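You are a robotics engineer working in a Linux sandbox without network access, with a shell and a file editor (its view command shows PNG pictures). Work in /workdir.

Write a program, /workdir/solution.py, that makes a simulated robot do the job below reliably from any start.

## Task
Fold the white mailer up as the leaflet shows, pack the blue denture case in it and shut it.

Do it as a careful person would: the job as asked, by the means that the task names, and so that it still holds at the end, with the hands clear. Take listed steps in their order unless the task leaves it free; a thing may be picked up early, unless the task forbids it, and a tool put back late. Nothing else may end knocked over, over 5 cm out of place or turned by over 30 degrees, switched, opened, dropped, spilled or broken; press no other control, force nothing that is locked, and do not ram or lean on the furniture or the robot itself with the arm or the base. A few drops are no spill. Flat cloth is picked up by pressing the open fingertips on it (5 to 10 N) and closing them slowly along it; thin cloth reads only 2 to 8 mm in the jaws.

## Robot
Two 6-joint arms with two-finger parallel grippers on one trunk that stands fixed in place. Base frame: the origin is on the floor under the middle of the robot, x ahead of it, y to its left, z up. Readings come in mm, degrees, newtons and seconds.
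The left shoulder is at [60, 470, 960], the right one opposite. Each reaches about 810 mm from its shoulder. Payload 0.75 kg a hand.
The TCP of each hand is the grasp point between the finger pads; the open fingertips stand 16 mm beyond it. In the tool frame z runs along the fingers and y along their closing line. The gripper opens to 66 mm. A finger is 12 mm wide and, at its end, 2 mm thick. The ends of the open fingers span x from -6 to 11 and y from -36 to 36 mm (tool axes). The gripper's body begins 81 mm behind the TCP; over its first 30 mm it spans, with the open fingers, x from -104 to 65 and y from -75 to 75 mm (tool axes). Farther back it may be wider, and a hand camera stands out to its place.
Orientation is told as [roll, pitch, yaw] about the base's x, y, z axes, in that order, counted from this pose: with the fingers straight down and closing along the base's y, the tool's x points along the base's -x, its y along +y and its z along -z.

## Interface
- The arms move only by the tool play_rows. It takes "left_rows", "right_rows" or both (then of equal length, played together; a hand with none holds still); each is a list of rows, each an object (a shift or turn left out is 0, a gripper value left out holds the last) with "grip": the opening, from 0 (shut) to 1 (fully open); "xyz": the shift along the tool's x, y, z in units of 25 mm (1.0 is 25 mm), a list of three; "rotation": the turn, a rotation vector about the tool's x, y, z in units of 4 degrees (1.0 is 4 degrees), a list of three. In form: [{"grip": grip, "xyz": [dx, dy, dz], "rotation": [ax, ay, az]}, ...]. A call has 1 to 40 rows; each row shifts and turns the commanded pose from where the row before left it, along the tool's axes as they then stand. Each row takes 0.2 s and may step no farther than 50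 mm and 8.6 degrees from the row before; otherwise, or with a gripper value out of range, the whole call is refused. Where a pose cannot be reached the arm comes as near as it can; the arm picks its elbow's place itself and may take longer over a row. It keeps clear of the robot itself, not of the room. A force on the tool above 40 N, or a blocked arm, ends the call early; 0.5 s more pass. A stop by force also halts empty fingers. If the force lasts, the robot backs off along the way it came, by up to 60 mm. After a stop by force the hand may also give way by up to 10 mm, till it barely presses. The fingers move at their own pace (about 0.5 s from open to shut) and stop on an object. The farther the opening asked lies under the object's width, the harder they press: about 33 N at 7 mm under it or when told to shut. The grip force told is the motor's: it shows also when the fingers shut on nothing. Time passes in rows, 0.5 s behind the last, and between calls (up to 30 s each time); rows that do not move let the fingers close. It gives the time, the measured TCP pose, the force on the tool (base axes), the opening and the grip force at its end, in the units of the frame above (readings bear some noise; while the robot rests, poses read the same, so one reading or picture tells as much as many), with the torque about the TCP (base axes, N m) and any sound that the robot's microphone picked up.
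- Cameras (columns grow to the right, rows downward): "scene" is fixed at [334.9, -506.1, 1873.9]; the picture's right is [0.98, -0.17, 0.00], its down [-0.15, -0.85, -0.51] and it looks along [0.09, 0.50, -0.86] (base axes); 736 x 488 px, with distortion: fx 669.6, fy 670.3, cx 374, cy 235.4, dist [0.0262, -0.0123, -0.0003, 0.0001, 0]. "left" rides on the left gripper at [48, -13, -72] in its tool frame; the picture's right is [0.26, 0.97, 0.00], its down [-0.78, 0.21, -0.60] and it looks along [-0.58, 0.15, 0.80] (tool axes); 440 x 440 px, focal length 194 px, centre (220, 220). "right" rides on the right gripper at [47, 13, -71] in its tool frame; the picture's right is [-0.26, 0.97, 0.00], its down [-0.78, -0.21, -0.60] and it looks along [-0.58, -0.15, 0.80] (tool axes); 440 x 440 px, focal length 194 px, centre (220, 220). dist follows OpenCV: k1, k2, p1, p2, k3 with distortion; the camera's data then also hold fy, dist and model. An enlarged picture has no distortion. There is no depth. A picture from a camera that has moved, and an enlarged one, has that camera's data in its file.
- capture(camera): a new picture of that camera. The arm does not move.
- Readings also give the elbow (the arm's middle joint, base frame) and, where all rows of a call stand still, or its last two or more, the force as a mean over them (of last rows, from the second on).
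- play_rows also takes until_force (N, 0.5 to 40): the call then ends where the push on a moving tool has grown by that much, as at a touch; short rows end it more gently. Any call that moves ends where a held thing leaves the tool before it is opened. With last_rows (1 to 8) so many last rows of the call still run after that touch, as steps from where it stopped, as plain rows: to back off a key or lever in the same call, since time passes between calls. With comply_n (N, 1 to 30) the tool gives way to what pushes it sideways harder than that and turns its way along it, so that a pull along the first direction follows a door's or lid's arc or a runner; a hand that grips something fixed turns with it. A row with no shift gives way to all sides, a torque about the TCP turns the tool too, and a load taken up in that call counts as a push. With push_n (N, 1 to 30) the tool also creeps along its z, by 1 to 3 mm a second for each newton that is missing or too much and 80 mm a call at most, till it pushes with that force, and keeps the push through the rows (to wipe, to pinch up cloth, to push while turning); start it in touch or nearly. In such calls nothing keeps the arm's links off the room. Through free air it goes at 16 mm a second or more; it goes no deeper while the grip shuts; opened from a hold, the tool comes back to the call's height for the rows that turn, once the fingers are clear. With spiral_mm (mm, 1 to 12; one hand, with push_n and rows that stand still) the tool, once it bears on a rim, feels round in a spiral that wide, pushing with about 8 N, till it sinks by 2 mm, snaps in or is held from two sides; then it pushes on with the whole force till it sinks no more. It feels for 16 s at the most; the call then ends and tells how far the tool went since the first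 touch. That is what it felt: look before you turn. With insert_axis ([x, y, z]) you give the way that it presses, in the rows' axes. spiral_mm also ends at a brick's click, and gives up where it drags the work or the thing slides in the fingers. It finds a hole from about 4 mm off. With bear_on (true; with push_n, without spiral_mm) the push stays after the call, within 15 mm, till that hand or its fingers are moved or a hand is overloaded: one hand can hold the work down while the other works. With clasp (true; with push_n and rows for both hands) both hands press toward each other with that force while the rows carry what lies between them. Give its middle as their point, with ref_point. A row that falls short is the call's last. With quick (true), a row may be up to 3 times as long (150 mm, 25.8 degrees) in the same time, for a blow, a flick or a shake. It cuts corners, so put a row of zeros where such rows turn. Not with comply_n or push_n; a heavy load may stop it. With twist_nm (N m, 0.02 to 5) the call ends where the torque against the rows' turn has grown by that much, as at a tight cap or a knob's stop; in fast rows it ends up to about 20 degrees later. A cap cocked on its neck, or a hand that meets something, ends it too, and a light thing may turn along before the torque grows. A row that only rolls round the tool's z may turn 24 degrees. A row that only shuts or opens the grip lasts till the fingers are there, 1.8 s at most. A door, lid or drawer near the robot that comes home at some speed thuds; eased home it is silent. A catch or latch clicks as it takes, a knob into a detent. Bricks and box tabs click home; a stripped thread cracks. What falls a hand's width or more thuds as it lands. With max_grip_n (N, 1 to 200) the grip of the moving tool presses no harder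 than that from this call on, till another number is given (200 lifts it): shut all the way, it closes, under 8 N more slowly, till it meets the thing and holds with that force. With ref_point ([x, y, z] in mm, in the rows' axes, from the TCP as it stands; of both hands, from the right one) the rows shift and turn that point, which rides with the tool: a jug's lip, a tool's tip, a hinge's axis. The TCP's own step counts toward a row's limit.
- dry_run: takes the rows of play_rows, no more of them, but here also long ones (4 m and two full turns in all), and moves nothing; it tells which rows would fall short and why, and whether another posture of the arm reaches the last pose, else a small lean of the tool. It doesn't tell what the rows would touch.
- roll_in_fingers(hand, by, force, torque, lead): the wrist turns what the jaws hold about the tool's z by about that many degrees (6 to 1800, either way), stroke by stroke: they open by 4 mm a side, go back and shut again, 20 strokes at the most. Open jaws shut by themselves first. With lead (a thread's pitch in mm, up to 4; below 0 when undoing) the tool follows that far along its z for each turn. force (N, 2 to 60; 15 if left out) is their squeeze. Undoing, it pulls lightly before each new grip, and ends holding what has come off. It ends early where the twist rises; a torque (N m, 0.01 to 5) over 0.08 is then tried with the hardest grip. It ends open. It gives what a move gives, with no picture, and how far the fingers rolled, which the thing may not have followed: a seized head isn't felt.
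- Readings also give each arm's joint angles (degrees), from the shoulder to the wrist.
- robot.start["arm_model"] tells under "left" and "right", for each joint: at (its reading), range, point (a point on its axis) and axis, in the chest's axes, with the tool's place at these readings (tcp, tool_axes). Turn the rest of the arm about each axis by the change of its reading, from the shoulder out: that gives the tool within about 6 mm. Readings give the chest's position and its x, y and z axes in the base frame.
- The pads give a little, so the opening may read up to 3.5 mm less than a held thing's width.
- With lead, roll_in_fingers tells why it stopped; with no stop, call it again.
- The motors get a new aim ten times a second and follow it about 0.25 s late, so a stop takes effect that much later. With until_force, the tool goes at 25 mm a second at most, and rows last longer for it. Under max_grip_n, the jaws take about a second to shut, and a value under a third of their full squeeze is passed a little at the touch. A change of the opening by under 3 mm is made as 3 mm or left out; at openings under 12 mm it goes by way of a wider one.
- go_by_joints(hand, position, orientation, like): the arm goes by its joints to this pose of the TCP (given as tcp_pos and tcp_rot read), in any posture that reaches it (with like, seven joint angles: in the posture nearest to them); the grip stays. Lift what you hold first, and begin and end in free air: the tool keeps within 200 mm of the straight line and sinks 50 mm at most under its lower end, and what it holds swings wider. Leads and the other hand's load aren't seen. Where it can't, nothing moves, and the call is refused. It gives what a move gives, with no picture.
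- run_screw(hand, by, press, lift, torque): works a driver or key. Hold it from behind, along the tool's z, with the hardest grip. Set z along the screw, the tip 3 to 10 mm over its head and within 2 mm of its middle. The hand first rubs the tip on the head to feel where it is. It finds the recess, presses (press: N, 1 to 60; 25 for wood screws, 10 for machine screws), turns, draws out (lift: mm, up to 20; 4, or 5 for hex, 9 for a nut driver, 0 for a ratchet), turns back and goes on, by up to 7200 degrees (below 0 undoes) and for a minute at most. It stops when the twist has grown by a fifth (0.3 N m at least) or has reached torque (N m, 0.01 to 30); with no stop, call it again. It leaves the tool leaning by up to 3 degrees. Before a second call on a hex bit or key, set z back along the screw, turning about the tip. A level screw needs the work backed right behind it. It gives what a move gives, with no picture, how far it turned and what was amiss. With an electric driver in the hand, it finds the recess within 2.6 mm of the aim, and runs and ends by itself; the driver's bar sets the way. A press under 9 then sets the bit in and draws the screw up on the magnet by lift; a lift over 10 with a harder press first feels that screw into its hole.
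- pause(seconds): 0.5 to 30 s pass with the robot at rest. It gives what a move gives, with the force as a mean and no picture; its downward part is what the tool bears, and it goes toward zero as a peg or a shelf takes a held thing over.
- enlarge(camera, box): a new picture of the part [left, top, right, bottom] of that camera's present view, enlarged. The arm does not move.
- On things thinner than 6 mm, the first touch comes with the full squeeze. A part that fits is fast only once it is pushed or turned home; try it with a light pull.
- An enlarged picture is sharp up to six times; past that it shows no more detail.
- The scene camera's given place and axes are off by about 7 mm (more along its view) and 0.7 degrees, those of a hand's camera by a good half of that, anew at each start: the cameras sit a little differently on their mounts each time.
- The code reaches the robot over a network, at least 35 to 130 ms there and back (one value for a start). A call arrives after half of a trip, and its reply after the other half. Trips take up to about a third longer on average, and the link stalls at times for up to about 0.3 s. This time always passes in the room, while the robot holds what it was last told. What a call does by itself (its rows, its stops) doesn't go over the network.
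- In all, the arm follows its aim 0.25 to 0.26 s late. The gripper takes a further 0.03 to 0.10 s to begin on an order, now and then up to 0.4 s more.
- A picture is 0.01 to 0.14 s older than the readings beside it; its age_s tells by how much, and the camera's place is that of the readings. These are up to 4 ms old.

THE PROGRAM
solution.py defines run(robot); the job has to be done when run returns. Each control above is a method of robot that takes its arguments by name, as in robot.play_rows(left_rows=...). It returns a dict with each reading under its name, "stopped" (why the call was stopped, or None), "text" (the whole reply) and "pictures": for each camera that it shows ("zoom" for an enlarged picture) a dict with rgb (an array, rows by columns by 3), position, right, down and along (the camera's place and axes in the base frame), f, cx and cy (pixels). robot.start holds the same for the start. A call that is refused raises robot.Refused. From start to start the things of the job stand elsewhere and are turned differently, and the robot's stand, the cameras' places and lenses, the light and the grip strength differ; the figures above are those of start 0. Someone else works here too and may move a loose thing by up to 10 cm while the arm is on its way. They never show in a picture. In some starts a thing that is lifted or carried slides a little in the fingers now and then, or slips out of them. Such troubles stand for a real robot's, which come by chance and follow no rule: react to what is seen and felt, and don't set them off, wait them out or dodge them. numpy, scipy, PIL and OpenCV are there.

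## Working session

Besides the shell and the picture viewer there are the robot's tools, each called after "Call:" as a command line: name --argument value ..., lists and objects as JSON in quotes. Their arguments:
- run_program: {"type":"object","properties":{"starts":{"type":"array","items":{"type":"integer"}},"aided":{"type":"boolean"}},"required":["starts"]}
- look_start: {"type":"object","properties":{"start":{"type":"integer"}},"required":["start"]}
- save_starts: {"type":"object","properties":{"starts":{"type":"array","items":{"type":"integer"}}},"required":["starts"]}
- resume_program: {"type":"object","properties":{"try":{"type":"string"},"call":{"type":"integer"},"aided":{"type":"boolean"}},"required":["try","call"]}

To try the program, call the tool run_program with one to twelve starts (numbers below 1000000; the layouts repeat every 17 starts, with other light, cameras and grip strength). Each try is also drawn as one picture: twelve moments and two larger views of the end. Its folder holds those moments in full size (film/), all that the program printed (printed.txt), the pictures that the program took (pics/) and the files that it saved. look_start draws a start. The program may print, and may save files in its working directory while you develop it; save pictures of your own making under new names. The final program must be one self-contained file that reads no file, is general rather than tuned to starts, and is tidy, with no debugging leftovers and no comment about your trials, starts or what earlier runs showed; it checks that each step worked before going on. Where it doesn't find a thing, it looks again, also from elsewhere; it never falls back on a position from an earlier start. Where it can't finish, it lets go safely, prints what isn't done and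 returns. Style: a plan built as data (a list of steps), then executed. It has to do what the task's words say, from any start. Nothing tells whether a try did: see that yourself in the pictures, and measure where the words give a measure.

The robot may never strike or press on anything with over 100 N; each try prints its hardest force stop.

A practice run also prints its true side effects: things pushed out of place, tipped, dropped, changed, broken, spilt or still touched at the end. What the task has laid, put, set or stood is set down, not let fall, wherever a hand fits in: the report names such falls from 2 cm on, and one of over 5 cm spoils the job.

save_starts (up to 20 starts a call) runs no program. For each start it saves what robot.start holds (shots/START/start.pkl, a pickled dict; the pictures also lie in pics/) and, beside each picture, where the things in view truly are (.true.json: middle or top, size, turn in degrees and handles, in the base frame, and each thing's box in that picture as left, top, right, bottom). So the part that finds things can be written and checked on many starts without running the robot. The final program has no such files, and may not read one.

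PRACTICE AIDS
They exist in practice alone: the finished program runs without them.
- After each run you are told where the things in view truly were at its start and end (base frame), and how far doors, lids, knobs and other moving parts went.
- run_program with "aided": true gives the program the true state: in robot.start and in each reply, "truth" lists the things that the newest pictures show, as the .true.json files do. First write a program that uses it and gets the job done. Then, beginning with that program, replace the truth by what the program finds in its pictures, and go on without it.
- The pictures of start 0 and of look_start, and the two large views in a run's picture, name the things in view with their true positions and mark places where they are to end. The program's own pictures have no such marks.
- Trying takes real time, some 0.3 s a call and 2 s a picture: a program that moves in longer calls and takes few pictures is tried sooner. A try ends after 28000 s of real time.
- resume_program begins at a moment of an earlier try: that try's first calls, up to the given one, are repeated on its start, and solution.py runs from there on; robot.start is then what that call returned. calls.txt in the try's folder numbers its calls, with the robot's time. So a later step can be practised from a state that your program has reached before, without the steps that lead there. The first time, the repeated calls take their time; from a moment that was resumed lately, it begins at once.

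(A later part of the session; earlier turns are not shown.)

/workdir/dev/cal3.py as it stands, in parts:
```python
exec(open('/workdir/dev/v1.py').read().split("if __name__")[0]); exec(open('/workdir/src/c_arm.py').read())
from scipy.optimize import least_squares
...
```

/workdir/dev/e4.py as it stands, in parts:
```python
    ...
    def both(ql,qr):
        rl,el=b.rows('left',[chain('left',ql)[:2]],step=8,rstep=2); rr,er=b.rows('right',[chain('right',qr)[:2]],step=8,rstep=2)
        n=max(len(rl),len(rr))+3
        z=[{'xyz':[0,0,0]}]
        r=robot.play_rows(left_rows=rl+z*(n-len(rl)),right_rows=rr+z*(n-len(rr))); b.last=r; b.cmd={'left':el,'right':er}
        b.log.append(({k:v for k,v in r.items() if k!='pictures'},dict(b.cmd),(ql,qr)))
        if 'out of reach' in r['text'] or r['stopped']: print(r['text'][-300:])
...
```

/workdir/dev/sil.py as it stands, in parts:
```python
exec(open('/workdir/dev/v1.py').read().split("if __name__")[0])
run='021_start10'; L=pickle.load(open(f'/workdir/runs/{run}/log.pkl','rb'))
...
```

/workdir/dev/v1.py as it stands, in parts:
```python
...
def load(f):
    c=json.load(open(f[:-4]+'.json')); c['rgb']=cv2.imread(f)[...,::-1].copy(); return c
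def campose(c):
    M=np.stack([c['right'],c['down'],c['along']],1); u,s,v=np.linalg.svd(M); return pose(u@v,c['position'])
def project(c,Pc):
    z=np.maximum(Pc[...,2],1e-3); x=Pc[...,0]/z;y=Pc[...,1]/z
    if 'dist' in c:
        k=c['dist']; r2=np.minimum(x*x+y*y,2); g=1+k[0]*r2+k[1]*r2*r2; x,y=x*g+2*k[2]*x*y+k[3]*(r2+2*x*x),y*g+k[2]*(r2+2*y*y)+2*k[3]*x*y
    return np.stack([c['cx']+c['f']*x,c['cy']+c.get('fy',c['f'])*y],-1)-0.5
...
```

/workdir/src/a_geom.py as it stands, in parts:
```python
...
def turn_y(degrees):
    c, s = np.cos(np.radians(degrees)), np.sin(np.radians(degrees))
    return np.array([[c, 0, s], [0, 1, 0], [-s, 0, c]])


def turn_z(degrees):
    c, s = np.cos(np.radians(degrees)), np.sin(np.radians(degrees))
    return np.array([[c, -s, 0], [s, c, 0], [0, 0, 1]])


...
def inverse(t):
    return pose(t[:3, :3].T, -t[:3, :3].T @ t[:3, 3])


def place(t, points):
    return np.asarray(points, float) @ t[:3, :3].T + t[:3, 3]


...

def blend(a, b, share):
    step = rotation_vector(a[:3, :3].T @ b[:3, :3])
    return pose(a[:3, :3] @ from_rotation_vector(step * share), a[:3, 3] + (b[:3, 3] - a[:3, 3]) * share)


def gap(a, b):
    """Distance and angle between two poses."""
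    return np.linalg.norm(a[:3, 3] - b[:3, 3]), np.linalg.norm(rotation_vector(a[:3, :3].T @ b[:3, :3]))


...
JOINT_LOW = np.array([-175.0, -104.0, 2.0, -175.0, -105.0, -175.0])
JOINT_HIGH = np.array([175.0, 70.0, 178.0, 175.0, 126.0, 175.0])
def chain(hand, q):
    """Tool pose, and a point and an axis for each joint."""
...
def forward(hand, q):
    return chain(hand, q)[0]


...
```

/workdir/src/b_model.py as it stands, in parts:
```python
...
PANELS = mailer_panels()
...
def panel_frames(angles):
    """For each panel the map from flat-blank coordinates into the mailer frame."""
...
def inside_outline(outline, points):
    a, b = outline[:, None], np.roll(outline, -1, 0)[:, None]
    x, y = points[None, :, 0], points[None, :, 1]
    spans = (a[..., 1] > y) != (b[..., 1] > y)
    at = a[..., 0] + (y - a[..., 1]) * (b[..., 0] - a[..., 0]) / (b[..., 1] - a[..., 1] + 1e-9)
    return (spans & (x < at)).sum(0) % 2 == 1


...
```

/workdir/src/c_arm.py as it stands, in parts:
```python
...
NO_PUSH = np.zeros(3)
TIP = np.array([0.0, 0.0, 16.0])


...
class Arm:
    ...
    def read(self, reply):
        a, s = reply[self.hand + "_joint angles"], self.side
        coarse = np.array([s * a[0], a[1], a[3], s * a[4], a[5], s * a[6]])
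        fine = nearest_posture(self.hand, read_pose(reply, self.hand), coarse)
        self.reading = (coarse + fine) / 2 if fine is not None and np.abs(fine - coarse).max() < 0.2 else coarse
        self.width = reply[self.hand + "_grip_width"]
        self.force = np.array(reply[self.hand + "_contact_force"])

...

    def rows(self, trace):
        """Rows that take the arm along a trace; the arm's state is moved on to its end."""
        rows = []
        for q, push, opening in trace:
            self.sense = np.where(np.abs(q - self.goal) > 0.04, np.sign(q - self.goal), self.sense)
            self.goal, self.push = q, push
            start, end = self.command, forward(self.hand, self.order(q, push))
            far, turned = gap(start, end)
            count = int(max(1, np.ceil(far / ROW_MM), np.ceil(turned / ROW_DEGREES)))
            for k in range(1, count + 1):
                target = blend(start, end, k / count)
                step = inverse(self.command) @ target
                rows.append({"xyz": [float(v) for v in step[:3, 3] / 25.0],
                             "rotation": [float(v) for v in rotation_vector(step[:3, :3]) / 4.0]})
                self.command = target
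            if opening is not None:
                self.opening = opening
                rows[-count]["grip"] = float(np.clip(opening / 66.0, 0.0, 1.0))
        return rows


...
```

View /workdir/pics/leaf.png

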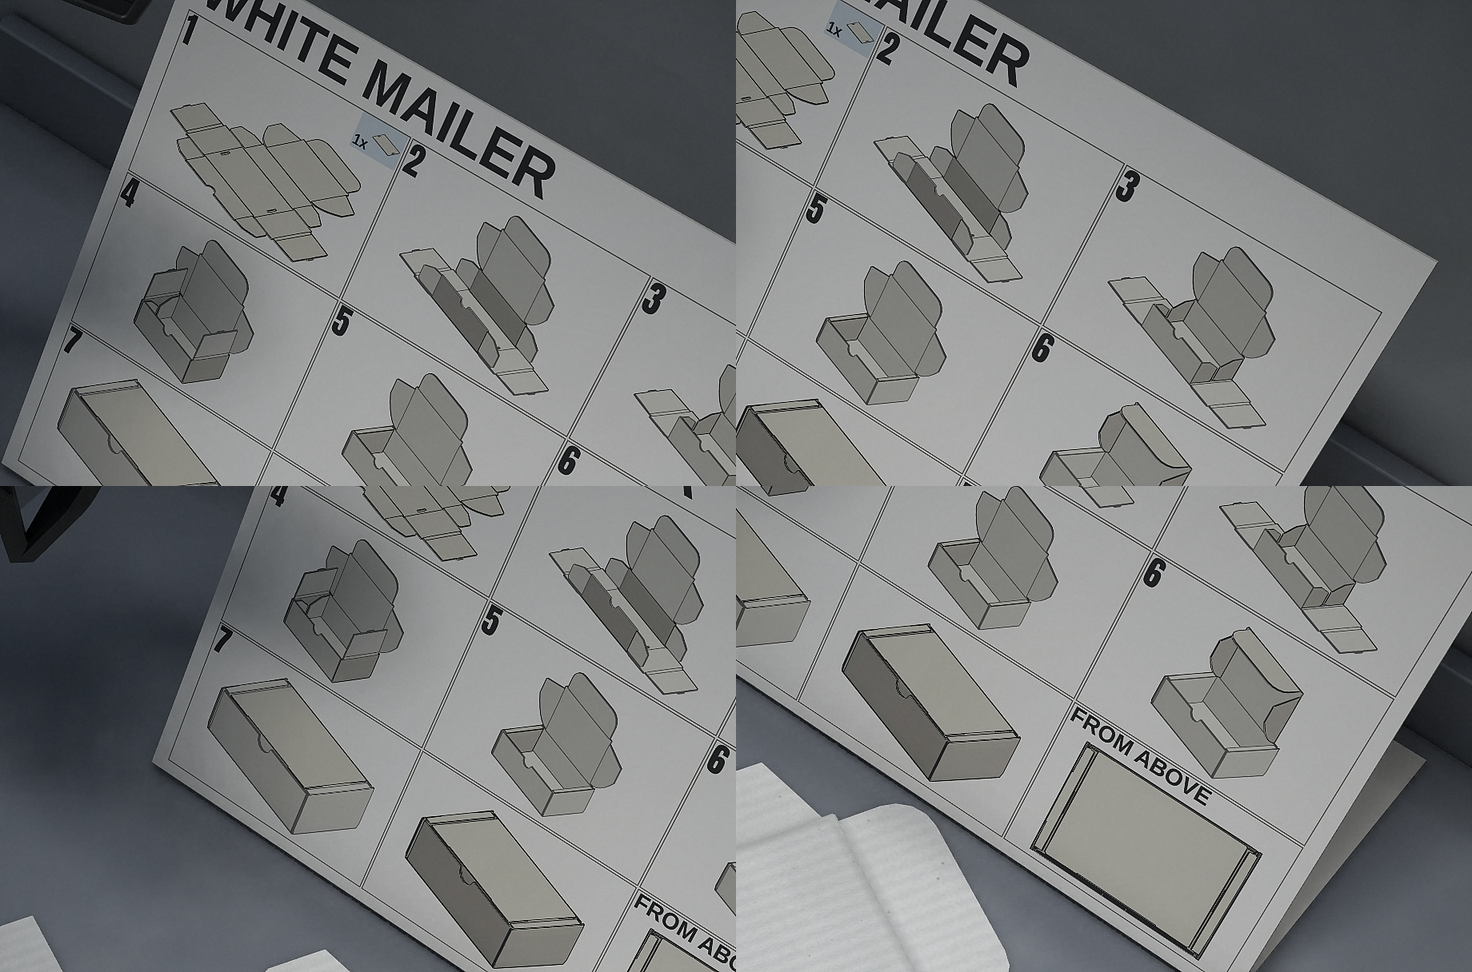

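```bash
cd /workdir && cat dev/maps.py dev/v1.py dev/mont.py && python3 dev/maps.py && ls -t pics | head -5
```

```text
import pickle,numpy as np,cv2
def proj(cam,P):
    d=P-np.array(cam['position']); z=d@np.array(cam['along']); x=d@np.array(cam['right'])/z;y=d@np.array(cam['down'])/z
    if 'dist' in cam:
        k=cam['dist']; r2=x*x+y*y; g=1+k[0]*r2+k[1]*r2*r2; x=x*g;y=y*g
    return np.stack([cam['cx']+cam['f']*x,cam['cy']+cam.get('fy',cam['f'])*y],-1)
tiles=[]
s=0.33
for i in range(17):
    cam=pickle.load(open(f'shots/{i}/start.pkl','rb'))['pictures']['scene']
    Y,X=np.meshgrid(np.arange(700,-500,-1/s),np.arange(950,-50,-1/s))
    P=np.stack([X,Y,X*0+740],-1); q=proj(cam,P).astype(np.float32)
    o=cv2.remap(cam['rgb'][...,::-1].copy(),q[...,0],q[...,1],cv2.INTER_LINEAR)
    o=(255*(o/255.)**0.7).astype(np.uint8)
    f=lambda x,y:(int((700-y)*s),int((950-x)*s))
    for y in(470,-470): cv2.circle(o,f(60,y),4,(0,0,255),-1); cv2.circle(o,f(60,y),int(600*s),(0,0,255),1)
    for x in range(0,901,200):
        for y in range(-400,601,200): cv2.circle(o,f(x,y),1,(0,255,0),-1)
    cv2.putText(o,str(i),(5,20),0,.7,(0,255,255),2)
    tiles.append(o)
    if i in (0,2,6):
        pass
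tiles+=[tiles[0]*0]*3
cv2.imwrite('pics/t.png',np.vstack([np.hstack(tiles[5*r:5*r+5]) for r in range(4)]))
def back(cam,u,v,z):
    d=np.array(cam['along'])+np.array(cam['right'])*(u-cam['cx'])/cam['f']+np.array(cam['down'])*(v-cam['cy'])/cam['f']
    p=np.array(cam['position']);return p+d*(z-p[2])/d[2]
for i,pts in ((2,[(225,68),(207,480)]),(6,[(184,12),(208,480)]),(12,[(157,128),(355,480)]),(13,[(1018-736,60),(1023-736,480)])):
    cam=pickle.load(open(f'shots/{i}/start.pkl','rb'))['pictures']['scene']
    for z in(833,): print(i,z,[np.round(back(cam,*p,z)) for p in pts])
for i in range(17):
    d=pickle.load(open(f'shots/{i}/start.pkl','rb'));c=d['pictures']['scene']
    print(i,c['position'],round(c['f']),c['rgb'].shape[:2],d['left_tcp_pos'],d['right_tcp_pos'],d['chest position'][2],d['left_tcp_rot'])
exec(open('/workdir/src/a_geom.py').read()); exec(open('/workdir/src/b_model.py').read())
import json,pickle,glob
np.set_printoptions(precision=2,suppress=True,linewidth=200)
def load(f):
    c=json.load(open(f[:-4]+'.json')); c['rgb']=cv2.imread(f)[...,::-1].copy(); return c
def campose(c):
    M=np.stack([c['right'],c['down'],c['along']],1); u,s,v=np.linalg.svd(M); return pose(u@v,c['position'])
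def project(c,Pc):
    z=np.maximum(Pc[...,2],1e-3); x=Pc[...,0]/z;y=Pc[...,1]/z
    if 'dist' in c:
        k=c['dist']; r2=np.minimum(x*x+y*y,2); g=1+k[0]*r2+k[1]*r2*r2; x,y=x*g+2*k[2]*x*y+k[3]*(r2+2*x*x),y*g+k[2]*(r2+2*y*y)+2*k[3]*x*y
    return np.stack([c['cx']+c['f']*x,c['cy']+c.get('fy',c['f'])*y],-1)-0.5
PAN,PT,NR,CUT=outline_samples(3)
P3=np.c_[PT[CUT],np.full(CUT.sum(),CARD)]; N3=np.c_[NR[CUT],np.zeros(CUT.sum())]; T3=np.c_[-N3[:,1],N3[:,0],N3[:,2]]
def fit(c,M,ranges=(25,18,12,8,5,3,3),free=6):
    """M: blank->camera"""
    g=cv2.GaussianBlur(np.log(c['rgb'].astype(np.float32).mean(2)+8),(0,0),0.7); H,W=g.shape
    lin=cv2.GaussianBlur(c['rgb'].astype(np.float32).mean(2),(0,0),0.7)
    for rg in ranges:
        Pc=place(M,P3); uv=project(c,Pc); t=project(c,place(M,P3+T3*.5))-uv; t/=np.linalg.norm(t,axis=1)[:,None]+1e-9
        n=np.c_[t[:,1],-t[:,0]]; o=project(c,place(M,P3+N3*.5))-uv; n*=np.sign((n*o).sum(1))[:,None]
        ok=(Pc[:,2]>20)&(uv[:,0]>3)&(uv[:,0]<W-4)&(uv[:,1]>3)&(uv[:,1]<H-4)
        s=np.arange(-rg-1,rg+1.01,0.5); X=(uv[:,None]+s[None,:,None]*n[:,None]).astype(np.float32)
        X=np.clip(X,-5,2000)
        pr=cv2.remap(lin,X[...,0],X[...,1],cv2.INTER_LINEAR,borderMode=cv2.BORDER_REPLICATE)
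        white=np.percentile(pr[ok],85)
        d=(pr[:,:-2]-pr[:,2:]); outer=cv2.remap(lin,*(X+4*n[:,None].astype(np.float32)).transpose(2,0,1),cv2.INTER_LINEAR,borderMode=cv2.BORDER_REPLICATE)[:,1:-1]
        d=np.where((outer<0.25*white)|(pr[:,:-2]<0.5*white),0,d)
        sc=np.minimum(d,0.1*white)*1.0+d*0.1; sc=sc*np.exp(-0.5*(s[1:-1]/rg)**2)
        k=np.clip(sc.argmax(1),1,d.shape[1]-2); i=np.arange(len(k))
        for _ in range(3): k=np.clip(k+(d[i,k+1]>d[i,k])-(d[i,k-1]>d[i,k]).astype(int),1,d.shape[1]-2)
        a,b_,c_=d[i,k-1],d[i,k],d[i,k+1]; off=s[1:-1][k]+0.5*np.clip(0.5*(a-c_)/(a-2*b_+c_-1e-6),-1,1)
        ok&=b_>0.03*white
        tgt=(uv*n).sum(1)+off
        for it in range(4):
            Pc=place(M,P3); uv=project(c,Pc); r=tgt-(uv*n).sum(1)
            J=[]
            for j in range(6):
                e=np.zeros(6);e[j]=0.05; J.append(((project(c,place(M@pose(from_rotation_vector(e[3:]),e[:3]),P3))-uv)*n).sum(1)/0.05)
            J=np.array(J).T; sg=max(0.5,rg/4); w=ok/(1+(r/sg)**2)**2
            pri=np.eye(6)*1e-2*sg
            if free==3: pri[[2,3,4],[2,3,4]]=1e9
            A=J.T@(J*w[:,None])+pri; e=np.linalg.solve(A,J.T@(w*r)); M=M@pose(from_rotation_vector(e[3:]),e[:3])
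    return M,dict(ok=ok,r=r,uv=uv,n=n,cov=np.linalg.inv(A),Pc=Pc)
def draw(c,info,s=2):
    im=cv2.resize(c['rgb'][...,::-1],None,fx=s,fy=s,interpolation=cv2.INTER_CUBIC)
    for p,o,r in zip(info['uv'],info['ok'],info['r']):
        if abs(p).max()<2000: cv2.circle(im,tuple(((p+.5)*s).astype(int).tolist()),1,(0,255,0) if o and abs(r)<1 else (0,0,255) if o else (255,0,0),-1)
    return im
if __name__=='__main__':
    B=pose(turn_z(-40.2),(429,57,740)); out=[]
    for f in sorted(glob.glob('/workdir/runs/013_start10/pics/*_[lr]*.png')):
        if '000_right' in f: continue
        c=load(f); C=campose(c); M,info=fit(c,inverse(C)@B); Ct=B@inverse(M)
        good=info['ok']&(abs(info['r'])<1)
        tipc=np.array([0,-25,100.])
        print(f[-13:],info['ok'].sum(),good.sum(),'dpos',Ct[:3,3]-C[:3,3],'drot',rotation_vector(Ct[:3,:3]@C[:3,:3].T),'dtip',place(Ct,tipc)-place(C,tipc),'rms',np.std(info['r'][good]).round(2))
        out.append(draw(c,info,1))
    cv2.imwrite('/workdir/pics/t.png',np.vstack([np.hstack([out[i] for i in r]) for r in((0,2,5,7),(9,13,15,17))]))
import sys,glob
from PIL import Image,ImageDraw
def mont(fs,cols=3,h=440,g=0.7,out='/workdir/pics/t.png'):
    ims=[]
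    for f in fs:
        im=Image.open(f).convert('RGB'); im=im.resize((int(im.width*h/im.height),h),Image.LANCZOS).point(lambda v:int(255*(v/255)**g))
        ImageDraw.Draw(im).text((3,3),f.split('/')[-1],fill=(255,255,0)); ims.append(im)
    rows=[ims[i:i+cols] for i in range(0,len(ims),cols)]
    W=Image.new('RGB',(max(sum(i.width for i in r) for r in rows),h*len(rows)))
    for j,r in enumerate(rows):
        x=0
        for im in r: W.paste(im,(x,j*h)); x+=im.width
    W.save(out)
if __name__=='__main__':
    mont(sys.argv[3:],int(sys.argv[1]),int(sys.argv[2]))
2 833 [array([180., 606., 833.]), array([ 173., -206.,  833.])]
6 833 [array([182., 603., 833.]), array([187., -54., 833.])]
12 833 [array([184., 596., 833.]), array([171., -83., 833.])]
13 833 [array([181., 611., 833.]), array([ 201., -201.,  833.])]
0 [ 334.9 -506.1 1873.9] 670 (488, 736) [274.8, 91.0, 1065.8] [326.1, -715.8, 1019.5] 960.0 [1.0, 0.6, -0.3]
1 [ 647.9 -248.5 1677.3] 602 (488, 736) [336.1, 108.6, 991.1] [390.8, -211.6, 969.0] 959.9 [1.0, 0.8, -0.1]
2 [ 403.4 -395.3 1868.5] 670 (488, 736) [401.0, 404.7, 1046.0] [388.0, -622.3, 992.9] 960.0 [0.2, 1.1, -0.1]
3 [ 352.9 -107.1 1711.2] 524 (488, 736) [383.7, 231.4, 1049.0] [345.6, -65.2, 999.1] 959.9 [0.8, 1.0, -0.3]
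4 [ 407.5 -312.7 1906.3] 670 (488, 736) [385.2, 313.8, 983.9] [387.0, -622.5, 956.5] 959.8 [0.5, 1.0, -0.1]
5 [ 296.6  109.1 1733.1] 520 (488, 736) [406.4, 411.2, 1064.5] [348.5, -49.6, 1016.9] 960.1 [0.3, 1.0, -0.1]
6 [ 383.9  -49.  1651.6] 655 (488, 736) [423.6, 370.5, 1026.8] [342.6, -78.5, 970.8] 959.9 [0.2, 1.2, -0.1]
7 [ 578.  -239.8 1651.5] 524 (488, 736) [363.7, 204.1, 990.8] [316.4, -156.8, 1025.8] 959.8 [0.7, 0.9, -0.2]
8 [ 335.2   58.4 1741.7] 489 (488, 736) [328.8, 316.9, 1044.3] [287.2, -7.8, 1040.9] 959.9 [0.6, 1.0, -0.1]
9 [ 304.5 -471.8 1872.5] 670 (488, 736) [326.3, 136.2, 1003.9] [322.1, -719.3, 992.0] 959.9 [1.0, 0.8, -0.2]
10 [ 318.2  -82.7 1757.2] 552 (488, 736) [372.7, 188.7, 991.9] [332.5, -117.2, 1039.5] 960.0 [0.8, 0.8, -0.2]
11 [ 379.9 -148.5 1624. ] 670 (488, 736) [367.9, 284.5, 980.6] [344.4, -70.5, 963.5] 960.0 [0.7, 1.0, -0.2]
12 [ 243.8  -21.5 1914.9] 670 (488, 736) [319.8, 478.7, 998.2] [409.5, -558.4, 931.4] 960.0 [0.0, 0.9, 0.0]
13 [ 333.5 -283.2 1939.5] 670 (488, 736) [354.8, 220.6, 1017.6] [373.5, -649.4, 973.2] 959.8 [0.7, 0.8, -0.2]
14 [-140.7  319.2 1453.7] 616 (488, 736) [401.2, 258.3, 1012.4] [347.7, -54.9, 1032.7] 960.0 [0.7, 1.0, -0.2]
15 [ 170.8 -594.  1486. ] 670 (488, 736) [351.4, 35.7, 1016.3] [338.6, -244.6, 1072.9] 959.9 [1.2, 0.8, -0.3]
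16 [ 398.4 -165.9 1630.8] 614 (488, 736) [364.0, 351.7, 1010.6] [348.3, -46.0, 972.4] 960.0 [0.3, 1.0, -0.1]
t.png
rect.png
blank.png
leaf.png
sheet2.png
```

View /workdir/pics/t.png

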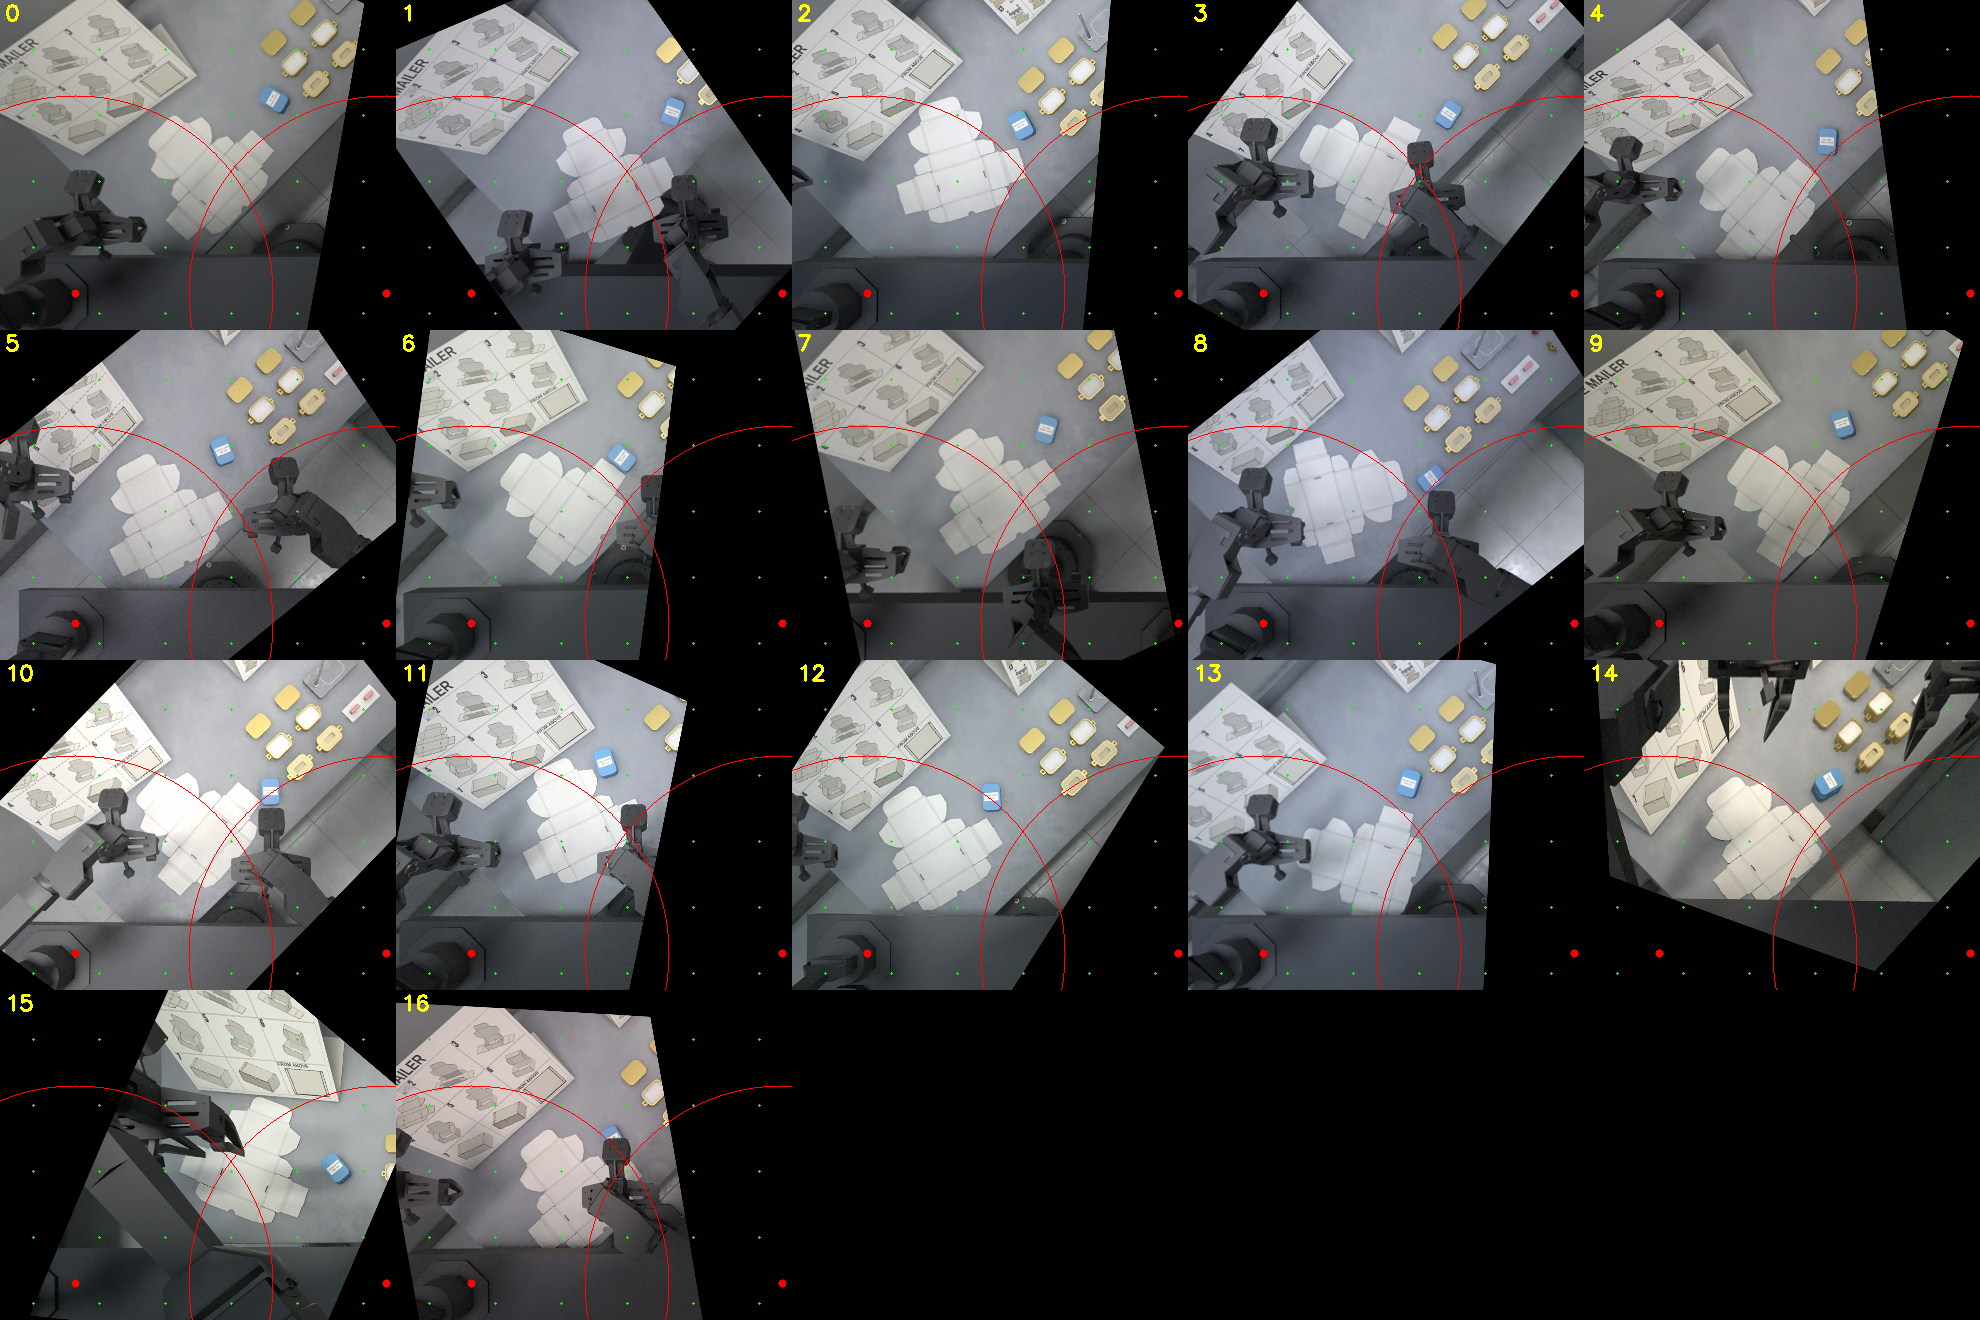

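```bash
cd /workdir && python3 - <<'E'
import json,glob,numpy as np
np.set_printoptions(precision=0,suppress=True,linewidth=200)
for i in range(17):
    T={}
    for f in glob.glob(f'shots/{i}/pics/*.true.json'):
        d=json.load(open(f))
        for t in (d if isinstance(d,list) else d.get('things',d.get('truth',[]))): T[t['name']]=t
    if i==10:
        for k,t in T.items():
            if 'white mailer ' not in k: print(k,{a:b for a,b in t.items() if a not in('name','box')})
    print(i,[(k[:14],t.get('centre',t.get('top')),t.get('yaw')) for k,t in T.items() if k=='white mailer' or 'leaflet' in k or 'bench' in k or 'case' in k])
E
```

```text
0 [('white mailer', [382.0, 44.0, 741.0], -44.0), ('blue denture c', [635.0, -128.0, 754.0], -31.0)]
1 [('white mailer', [362.0, 41.0, 741.0], -64.0), ('blue denture c', [624.0, -137.0, 754.0], 70.0)]
2 [('white mailer', [401.0, 190.0, 741.0], -73.0), ('blue denture c', [567.0, 7.0, 754.0], 118.0), ('leaflet', [677.0, 402.0, 873.0], -44.0)]
3 [('white mailer', [413.0, 114.0, 741.0], -28.0), ('blue denture c', [603.0, -99.0, 754.0], -124.0)]
4 [('white mailer', [307.0, 163.0, 741.0], -41.0), ('blue denture c', [530.0, -22.0, 754.0], -93.0), ('leaflet', [629.0, 437.0, 873.0], -55.0)]
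5 [('white mailer', [339.0, 190.0, 741.0], -62.0), ('blue denture c', [586.0, 35.0, 754.0], 112.0), ('leaflet', [603.0, 489.0, 873.0], -44.0)]
6 [('white mailer', [379.0, 151.0, 741.0], -38.0), ('blue denture c', [551.0, 9.0, 754.0], 140.0), ('leaflet', [707.0, 339.0, 873.0], -60.0)]
7 [('white mailer', [419.0, 47.0, 741.0], -56.0), ('blue denture c', [651.0, -92.0, 754.0], -106.0)]
8 [('white mailer', [426.0, 296.0, 741.0], -164.0), ('blue denture c', [492.0, -30.0, 754.0], 38.0)]
9 [('white mailer', [399.0, 25.0, 741.0], -34.0), ('blue denture c', [655.0, -99.0, 754.0], 109.0)]
white mailer {'centre': [429.0, 57.0, 741.0], 'size': [156.0, 103.0, 3.0], 'yaw': -40.0, 'tilt': 0, 'foot_top_z': [740.0, 743.0]}
blue denture case {'centre': [570.0, -127.0, 754.0], 'size': [56.0, 80.0, 28.0], 'yaw': 92.0, 'tilt': 0, 'foot_top_z': [740.0, 768.0]}
10 [('white mailer', [429.0, 57.0, 741.0], -40.0), ('blue denture c', [570.0, -127.0, 754.0], 92.0)]
11 [('white mailer', [406.0, 127.0, 741.0], -64.0), ('blue denture c', [633.0, 64.0, 754.0], 108.0)]
12 [('white mailer', [328.0, 250.0, 741.0], -57.0), ('blue denture c', [528.0, 101.0, 754.0], 94.0), ('leaflet', [640.0, 445.0, 873.0], -46.0)]
13 [('white mailer', [308.0, 107.0, 741.0], -17.0), ('blue denture c', [566.0, 18.0, 754.0], 72.0)]
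14 [('white mailer', [363.0, 140.0, 741.0], -51.0), ('blue denture c', [557.0, -19.0, 754.0], 30.0)]
15 [('white mailer', [378.0, -49.0, 741.0], -112.0), ('blue denture c', [407.0, -329.0, 754.0], 130.0)]
16 [('white mailer', [307.0, 134.0, 741.0], -51.0), ('blue denture c', [498.0, 41.0, 754.0], -58.0), ('leaflet', [622.0, 383.0, 873.0], -49.0)]
```

```bash
cd /workdir && cat > dev/edge0.py <<'E'
exec(open('/workdir/dev/v1.py').read().split("if __name__")[0])
tiles=[];s=0.55
for i in range(17):
    cam=pickle.load(open(f'/workdir/shots/{i}/start.pkl','rb'))['pictures']['scene']
    Y,X=np.meshgrid(np.arange(300,-400,-1/s),np.arange(750,150,-1/s))
    P=np.stack([X,Y,X*0+740],-1); q=project(cam,place(inverse(campose(cam)),P)).astype(np.float32)
    o=cv2.remap(cam['rgb'][...,::-1].copy(),q[...,0],q[...,1],cv2.INTER_LINEAR)
    o=(255*np.clip(o/170.,0,1)**0.9).astype(np.uint8)
    f=lambda x,y:(int((300-y)*s),int((750-x)*s))
    for x in range(200,701,100):
        for y in range(-300,301,100): cv2.circle(o,f(x,y),2,(0,0,255) if y==0 else (0,255,0),-1)
    cv2.putText(o,str(i),(5,20),0,.7,(0,255,255),2)
    tiles.append(o)
tiles+=[tiles[0]*0]*3
cv2.imwrite('/workdir/pics/t.png',np.vstack([np.hstack(tiles[5*r:5*r+5]) for r in range(4)]))
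print(tiles[0].shape)
E
python3 dev/edge0.py
```

```text
(330, 385, 3)
```

View /workdir/pics/t.png

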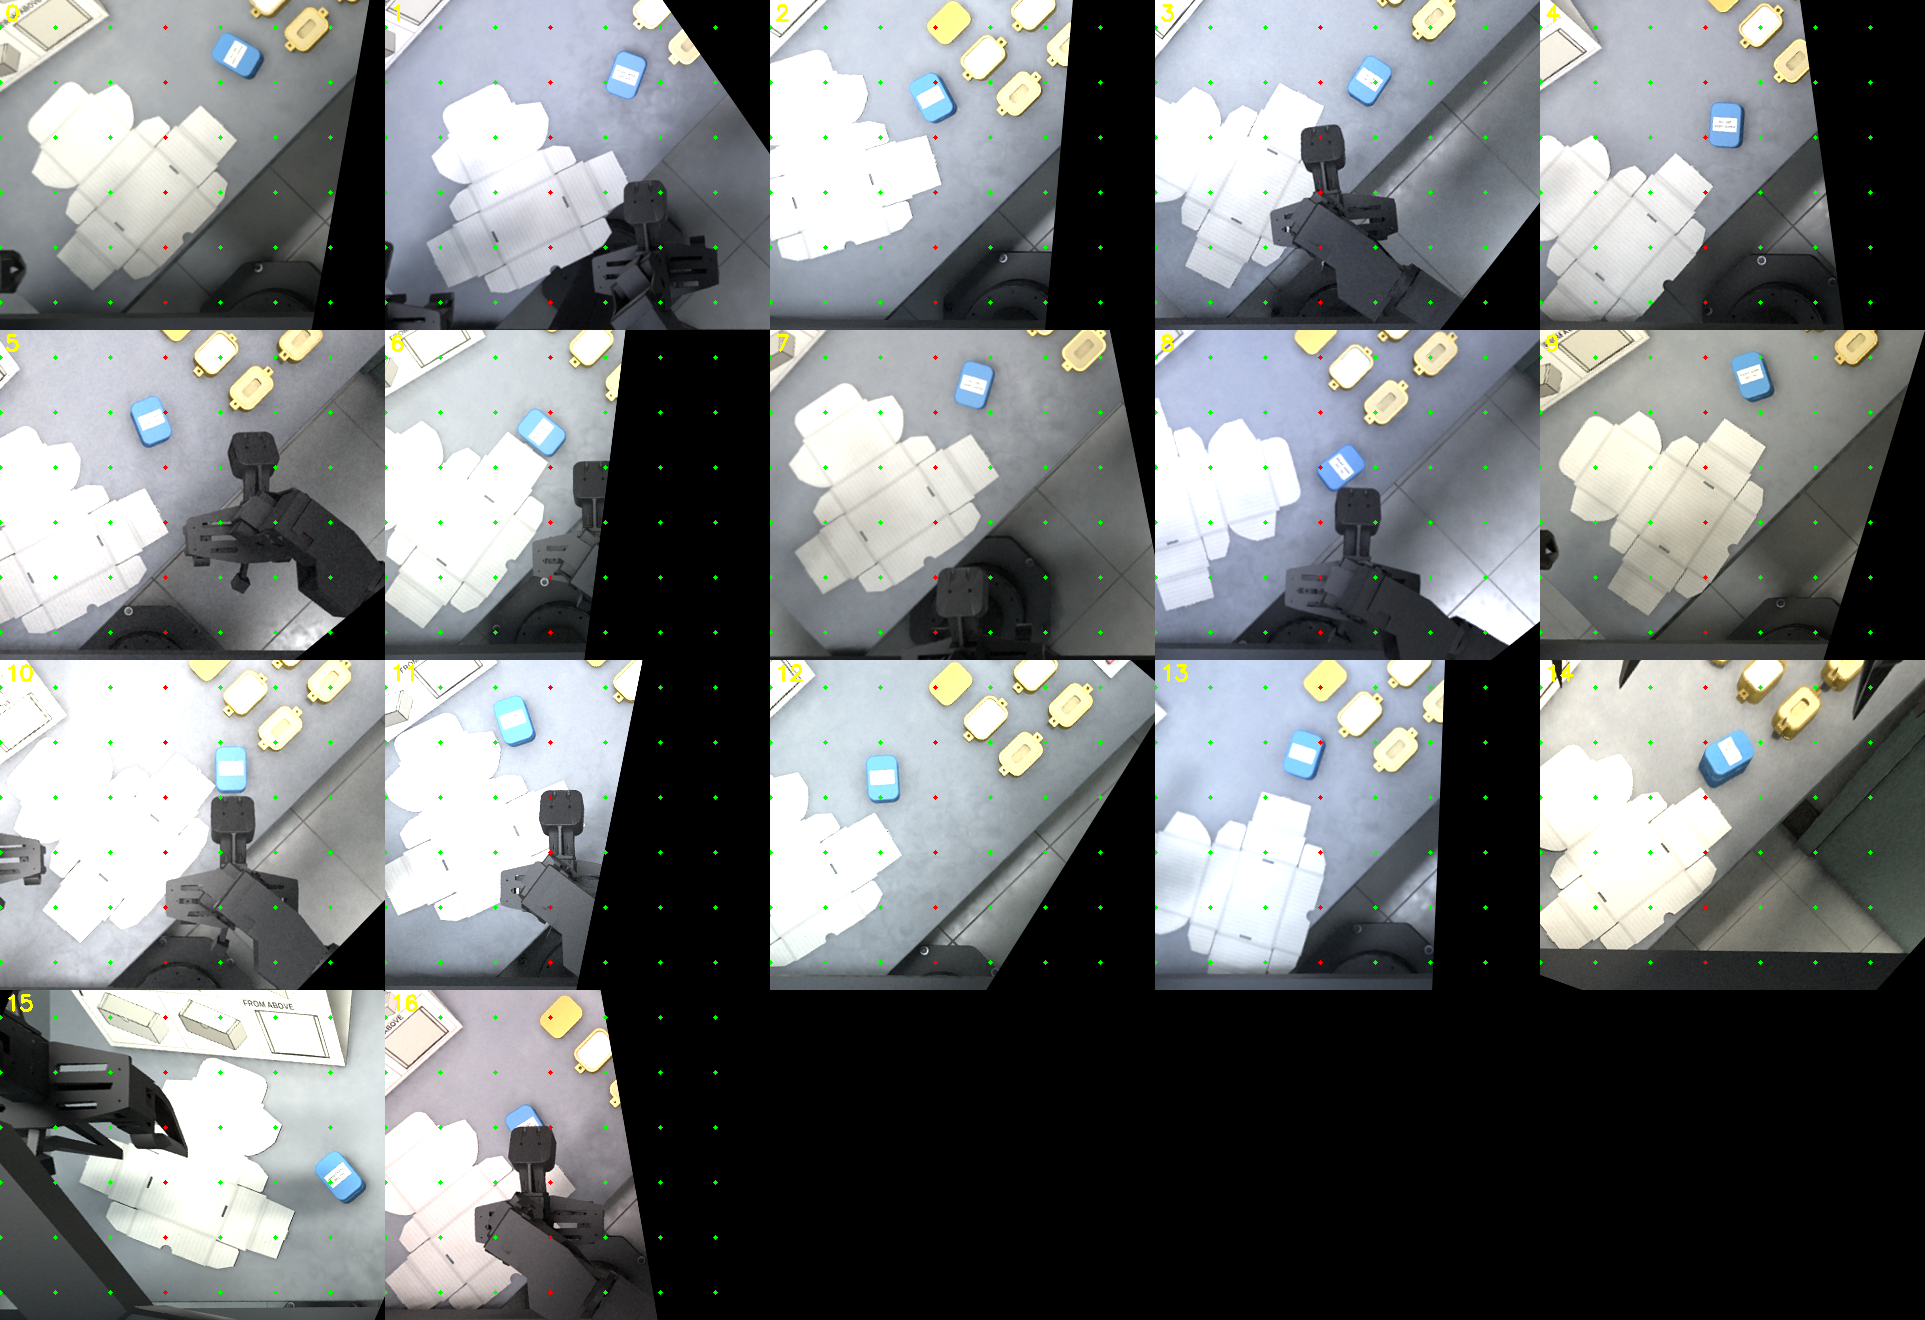

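```bash
cd /workdir
python3 - <<'E'
import re
s=open('src/c_arm.py').read()
s=s.replace('TIP = np.array([0.0, 0.0, 16.0])\n','')
s=s.replace('''    def rows(self, trace):''','''    def sweep(self, q, opening=None):
        """A trace straight through joint space."""
        far, turned = gap(self.aimed, forward(self.hand, q))
        count = int(max(1, np.ceil(far / 36.0), np.ceil(turned / 7.0), np.ceil(np.abs(q - self.goal).max() / 7.0)))
        return [(self.goal + (q - self.goal) * k / count, NO_PUSH, opening) for k in range(1, count + 1)]

    def rows(self, trace):''')
open('src/c_arm.py','w').write(s)
s=open('src/a_geom.py').read()
s=s.replace('''def blend(a, b, share):''','''def attitude(heading, lean, roll):
    """Tool axes: fingers leaning from straight down toward a heading; at no roll they close across it."""
    return turn_z(heading) @ turn_y(180 - lean) @ turn_z(roll)


def blend(a, b, share):''')
s+='''

# ---------------------------------------------------------------- the fingers

TIP = np.array([3.5, 0.0, 16.0])


def fingertip(finger, opening):
    """The inner edge of a fingertip; finger is +1 or -1 along the tool's y, or 0 for the middle between both."""
    return TIP + (0.0, finger * opening / 2, 0.0)


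def finger_edges(finger, opening, depths=np.arange(0.0, 68.0, 1.0)):
    """Points along the four long edges of one finger, or of both."""
    lows, highs = -2.0 - 0.397 * depths, 9.5 + 0.287 * depths
    inner, outer = opening / 2 + 0.096 * depths, opening / 2 + np.minimum(2.0 + 0.445 * depths, 25.0)
    return np.vstack([np.stack([x, s * y, TIP[2] - depths], 1)
                      for s in ([finger] if finger else [-1, 1]) for x in (lows, highs) for y in (inner, outer)])
'''
open('src/a_geom.py','w').write(s)
E
cat > dev/chk.py <<'E'
# offline clearance checker
def _box(x0,x1,y0,y1,z0,z1):
    N=np.array([[-1,0,0],[1,0,0],[0,-1,0],[0,1,0],[0,0,-1],[0,0,1.]]); d=np.array([-x0,x1,-y0,y1,-z0,z1.__float__()])
    ax=[np.linspace(a,b,max(2,int((b-a)/12)+1)) for a,b in((x0,x1),(y0,y1),(z0,z1))]
    G=np.stack(np.meshgrid(*ax,indexing='ij'),-1).reshape(-1,3); return N,d,G[(G@N.T-d).max(1)>-1e-6]
BODY={'rail':_box(-19,19,-75,75,-102,-74),'flange':_box(-37,29,-45,45,-102,-95),'motor':_box(-65,12,-30,30,-134,-102),'box':_box(-116,-65,-26,26,-137,-93),
      'cam':_box(19,65,-38,38,-100,-70),'wrist':_box(-29,29,-29,29,-225,-134)}
def finger_poly(s,op):
    w=op/2; P=[((0,0,1),16),((0,0,-1),74),((-1,0,.397),2+.397*16),((1,0,.287),9.5+.287*16),((0,-s,-.096),-w-.096*16),((0,s,.445),w+2+.445*16),((0,s,0),w+25),((1,0,0),29),((-1,0,0),29)]
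    N=np.array([p[0] for p in P],float); d=np.array([p[1] for p in P]); n=np.linalg.norm(N,axis=1); return N/n[:,None],d/n
def _panel_pts():
    out={}
    for k,(_,_,_,o) in PANELS.items():
        lo,hi=o.min(0),o.max(0); G=np.stack(np.meshgrid(np.arange(lo[0]+1,hi[0],5),np.arange(lo[1]+1,hi[1],5)),-1).reshape(-1,2); G=G[inside_outline(o,G)]
        E=np.vstack([np.linspace(a,b,max(2,int(np.linalg.norm(b-a)/4))) for a,b in zip(o,np.roll(o,-1,0))]); G=np.vstack([G,E]); out[k]=np.c_[G,np.full(len(G),1.45)]
    return out
PP=_panel_pts(); PNAME=np.concatenate([[k]*len(v) for k,v in PP.items()])
def box_pts(B,ang):
    F=panel_frames(ang); return np.vstack([place(B@F[k],v) for k,v in PP.items()])
def arm_pts(h,q,op):
    T,P,_=chain(h,q); hp=np.vstack([b[2] for b in BODY.values()]+[finger_edges(0,op,np.arange(0,90,6.))])
    return T,place(T,hp),np.vstack([np.linspace(P[3],P[2],12),np.linspace(P[2],P[0],8)])
def sdf(T,op,pts,fingers=True,body=True):
    p=place(inverse(T),pts); parts=([(k,b[0],b[1]) for k,b in BODY.items()] if body else [])+([(f'f{s:+d}',*finger_poly(s,op)) for s in(-1,1)] if fingers else [])
    D=np.stack([(p@N.T-d).max(1) for _,N,d in parts],1); return D,[k for k,_,_ in parts]
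def clear(h,q,op,B,ang,other=None,touch=(),c=None):
    """dict of clearances"""
    T,hp,links=arm_pts(h,q,op); out={}
    bp=box_pts(B,ang); near=np.linalg.norm(bp-place(T,(0,0,-70)),axis=1)<190; bp=bp[near]; nm=PNAME[near]
    if len(bp):
        D,parts=sdf(T,op,bp); D=D-1.45; Db=D[:,:-2]; i,j=np.unravel_index(Db.argmin(),Db.shape); out['body']=(Db[i,j],parts[j]+'/'+nm[i])
        Df=D[:,-2:].copy(); Df[np.isin(nm,touch)]=99; i,j=np.unravel_index(Df.argmin(),Df.shape); out['fing']=(Df[i,j],parts[-2+j]+'/'+nm[i])
    nb=sum(len(b[2]) for b in BODY.values()); on=np.ones(len(hp),bool) if c is None else (hp[:,0]+hp[:,1]>c-15)
    z=np.where(on,hp[:,2]-740,99); out['bench']=(z[:nb].min(),''); out['tipz']=(z[nb:].min(),'')
    pl=lambda p:np.hypot(np.maximum(p[:,0]-185,0),np.maximum(p[:,2]-833,0))+np.minimum(np.maximum(p[:,0]-185,p[:,2]-833),0)
    out['plate']=(min(pl(hp).min(),pl(links[:16]).min()-30),'')
    lf=lambda p:((p[:,0]+p[:,1]-800)/2**.5*-1)*.86+(p[:,2]-740)*.5
    k=(hp[:,0]-hp[:,1]<480)&(hp[:,2]<1020); out['leaf']=(lf(hp[k]).min() if k.any() else 99,'')
    if other is not None:
        oh='left' if h=='right' else 'right'; T2,hp2,l2=arm_pts(oh,*other); D,parts=sdf(T,op,hp2); i,j=np.unravel_index(D.argmin(),D.shape)
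        d2=min(sdf(T,op,l2)[0].min()-32,sdf(T2,other[1],links)[0].min()-32,np.linalg.norm(links[:,None]-l2,axis=2).min()-64); out['arms']=(min(D[i,j],d2),parts[j] if D[i,j]<d2 else 'link')
    m=np.minimum(q-JOINT_LOW,JOINT_HIGH-q); m[2]=q[2]-11.2-15; out['joint']=(m.min(),f'q{m.argmin()+1}'); out['sing']=(abs(q[4]),'')
    return out
WANT=dict(body=8,fing=3,bench=8,tipz=1.5,plate=15,leaf=20,arms=25,joint=8,sing=15)
def worst(list_):
    W={}
    for n,o in enumerate(list_):
        for k,v in o.items():
            if k not in W or v[0]<W[k][0]: W[k]=(v[0],v[1],n)
    return W
def show(W,N): return ' '.join(f"{'!' if v[0]<WANT[k] else ''}{k}={v[0]:.0f}"+(f"({v[1]}@{v[2]}/{N})" if v[0]<WANT[k]*1.0 else '') for k,v in W.items() if v[0]<3*WANT[k])
E
```

```text
(no output)
```

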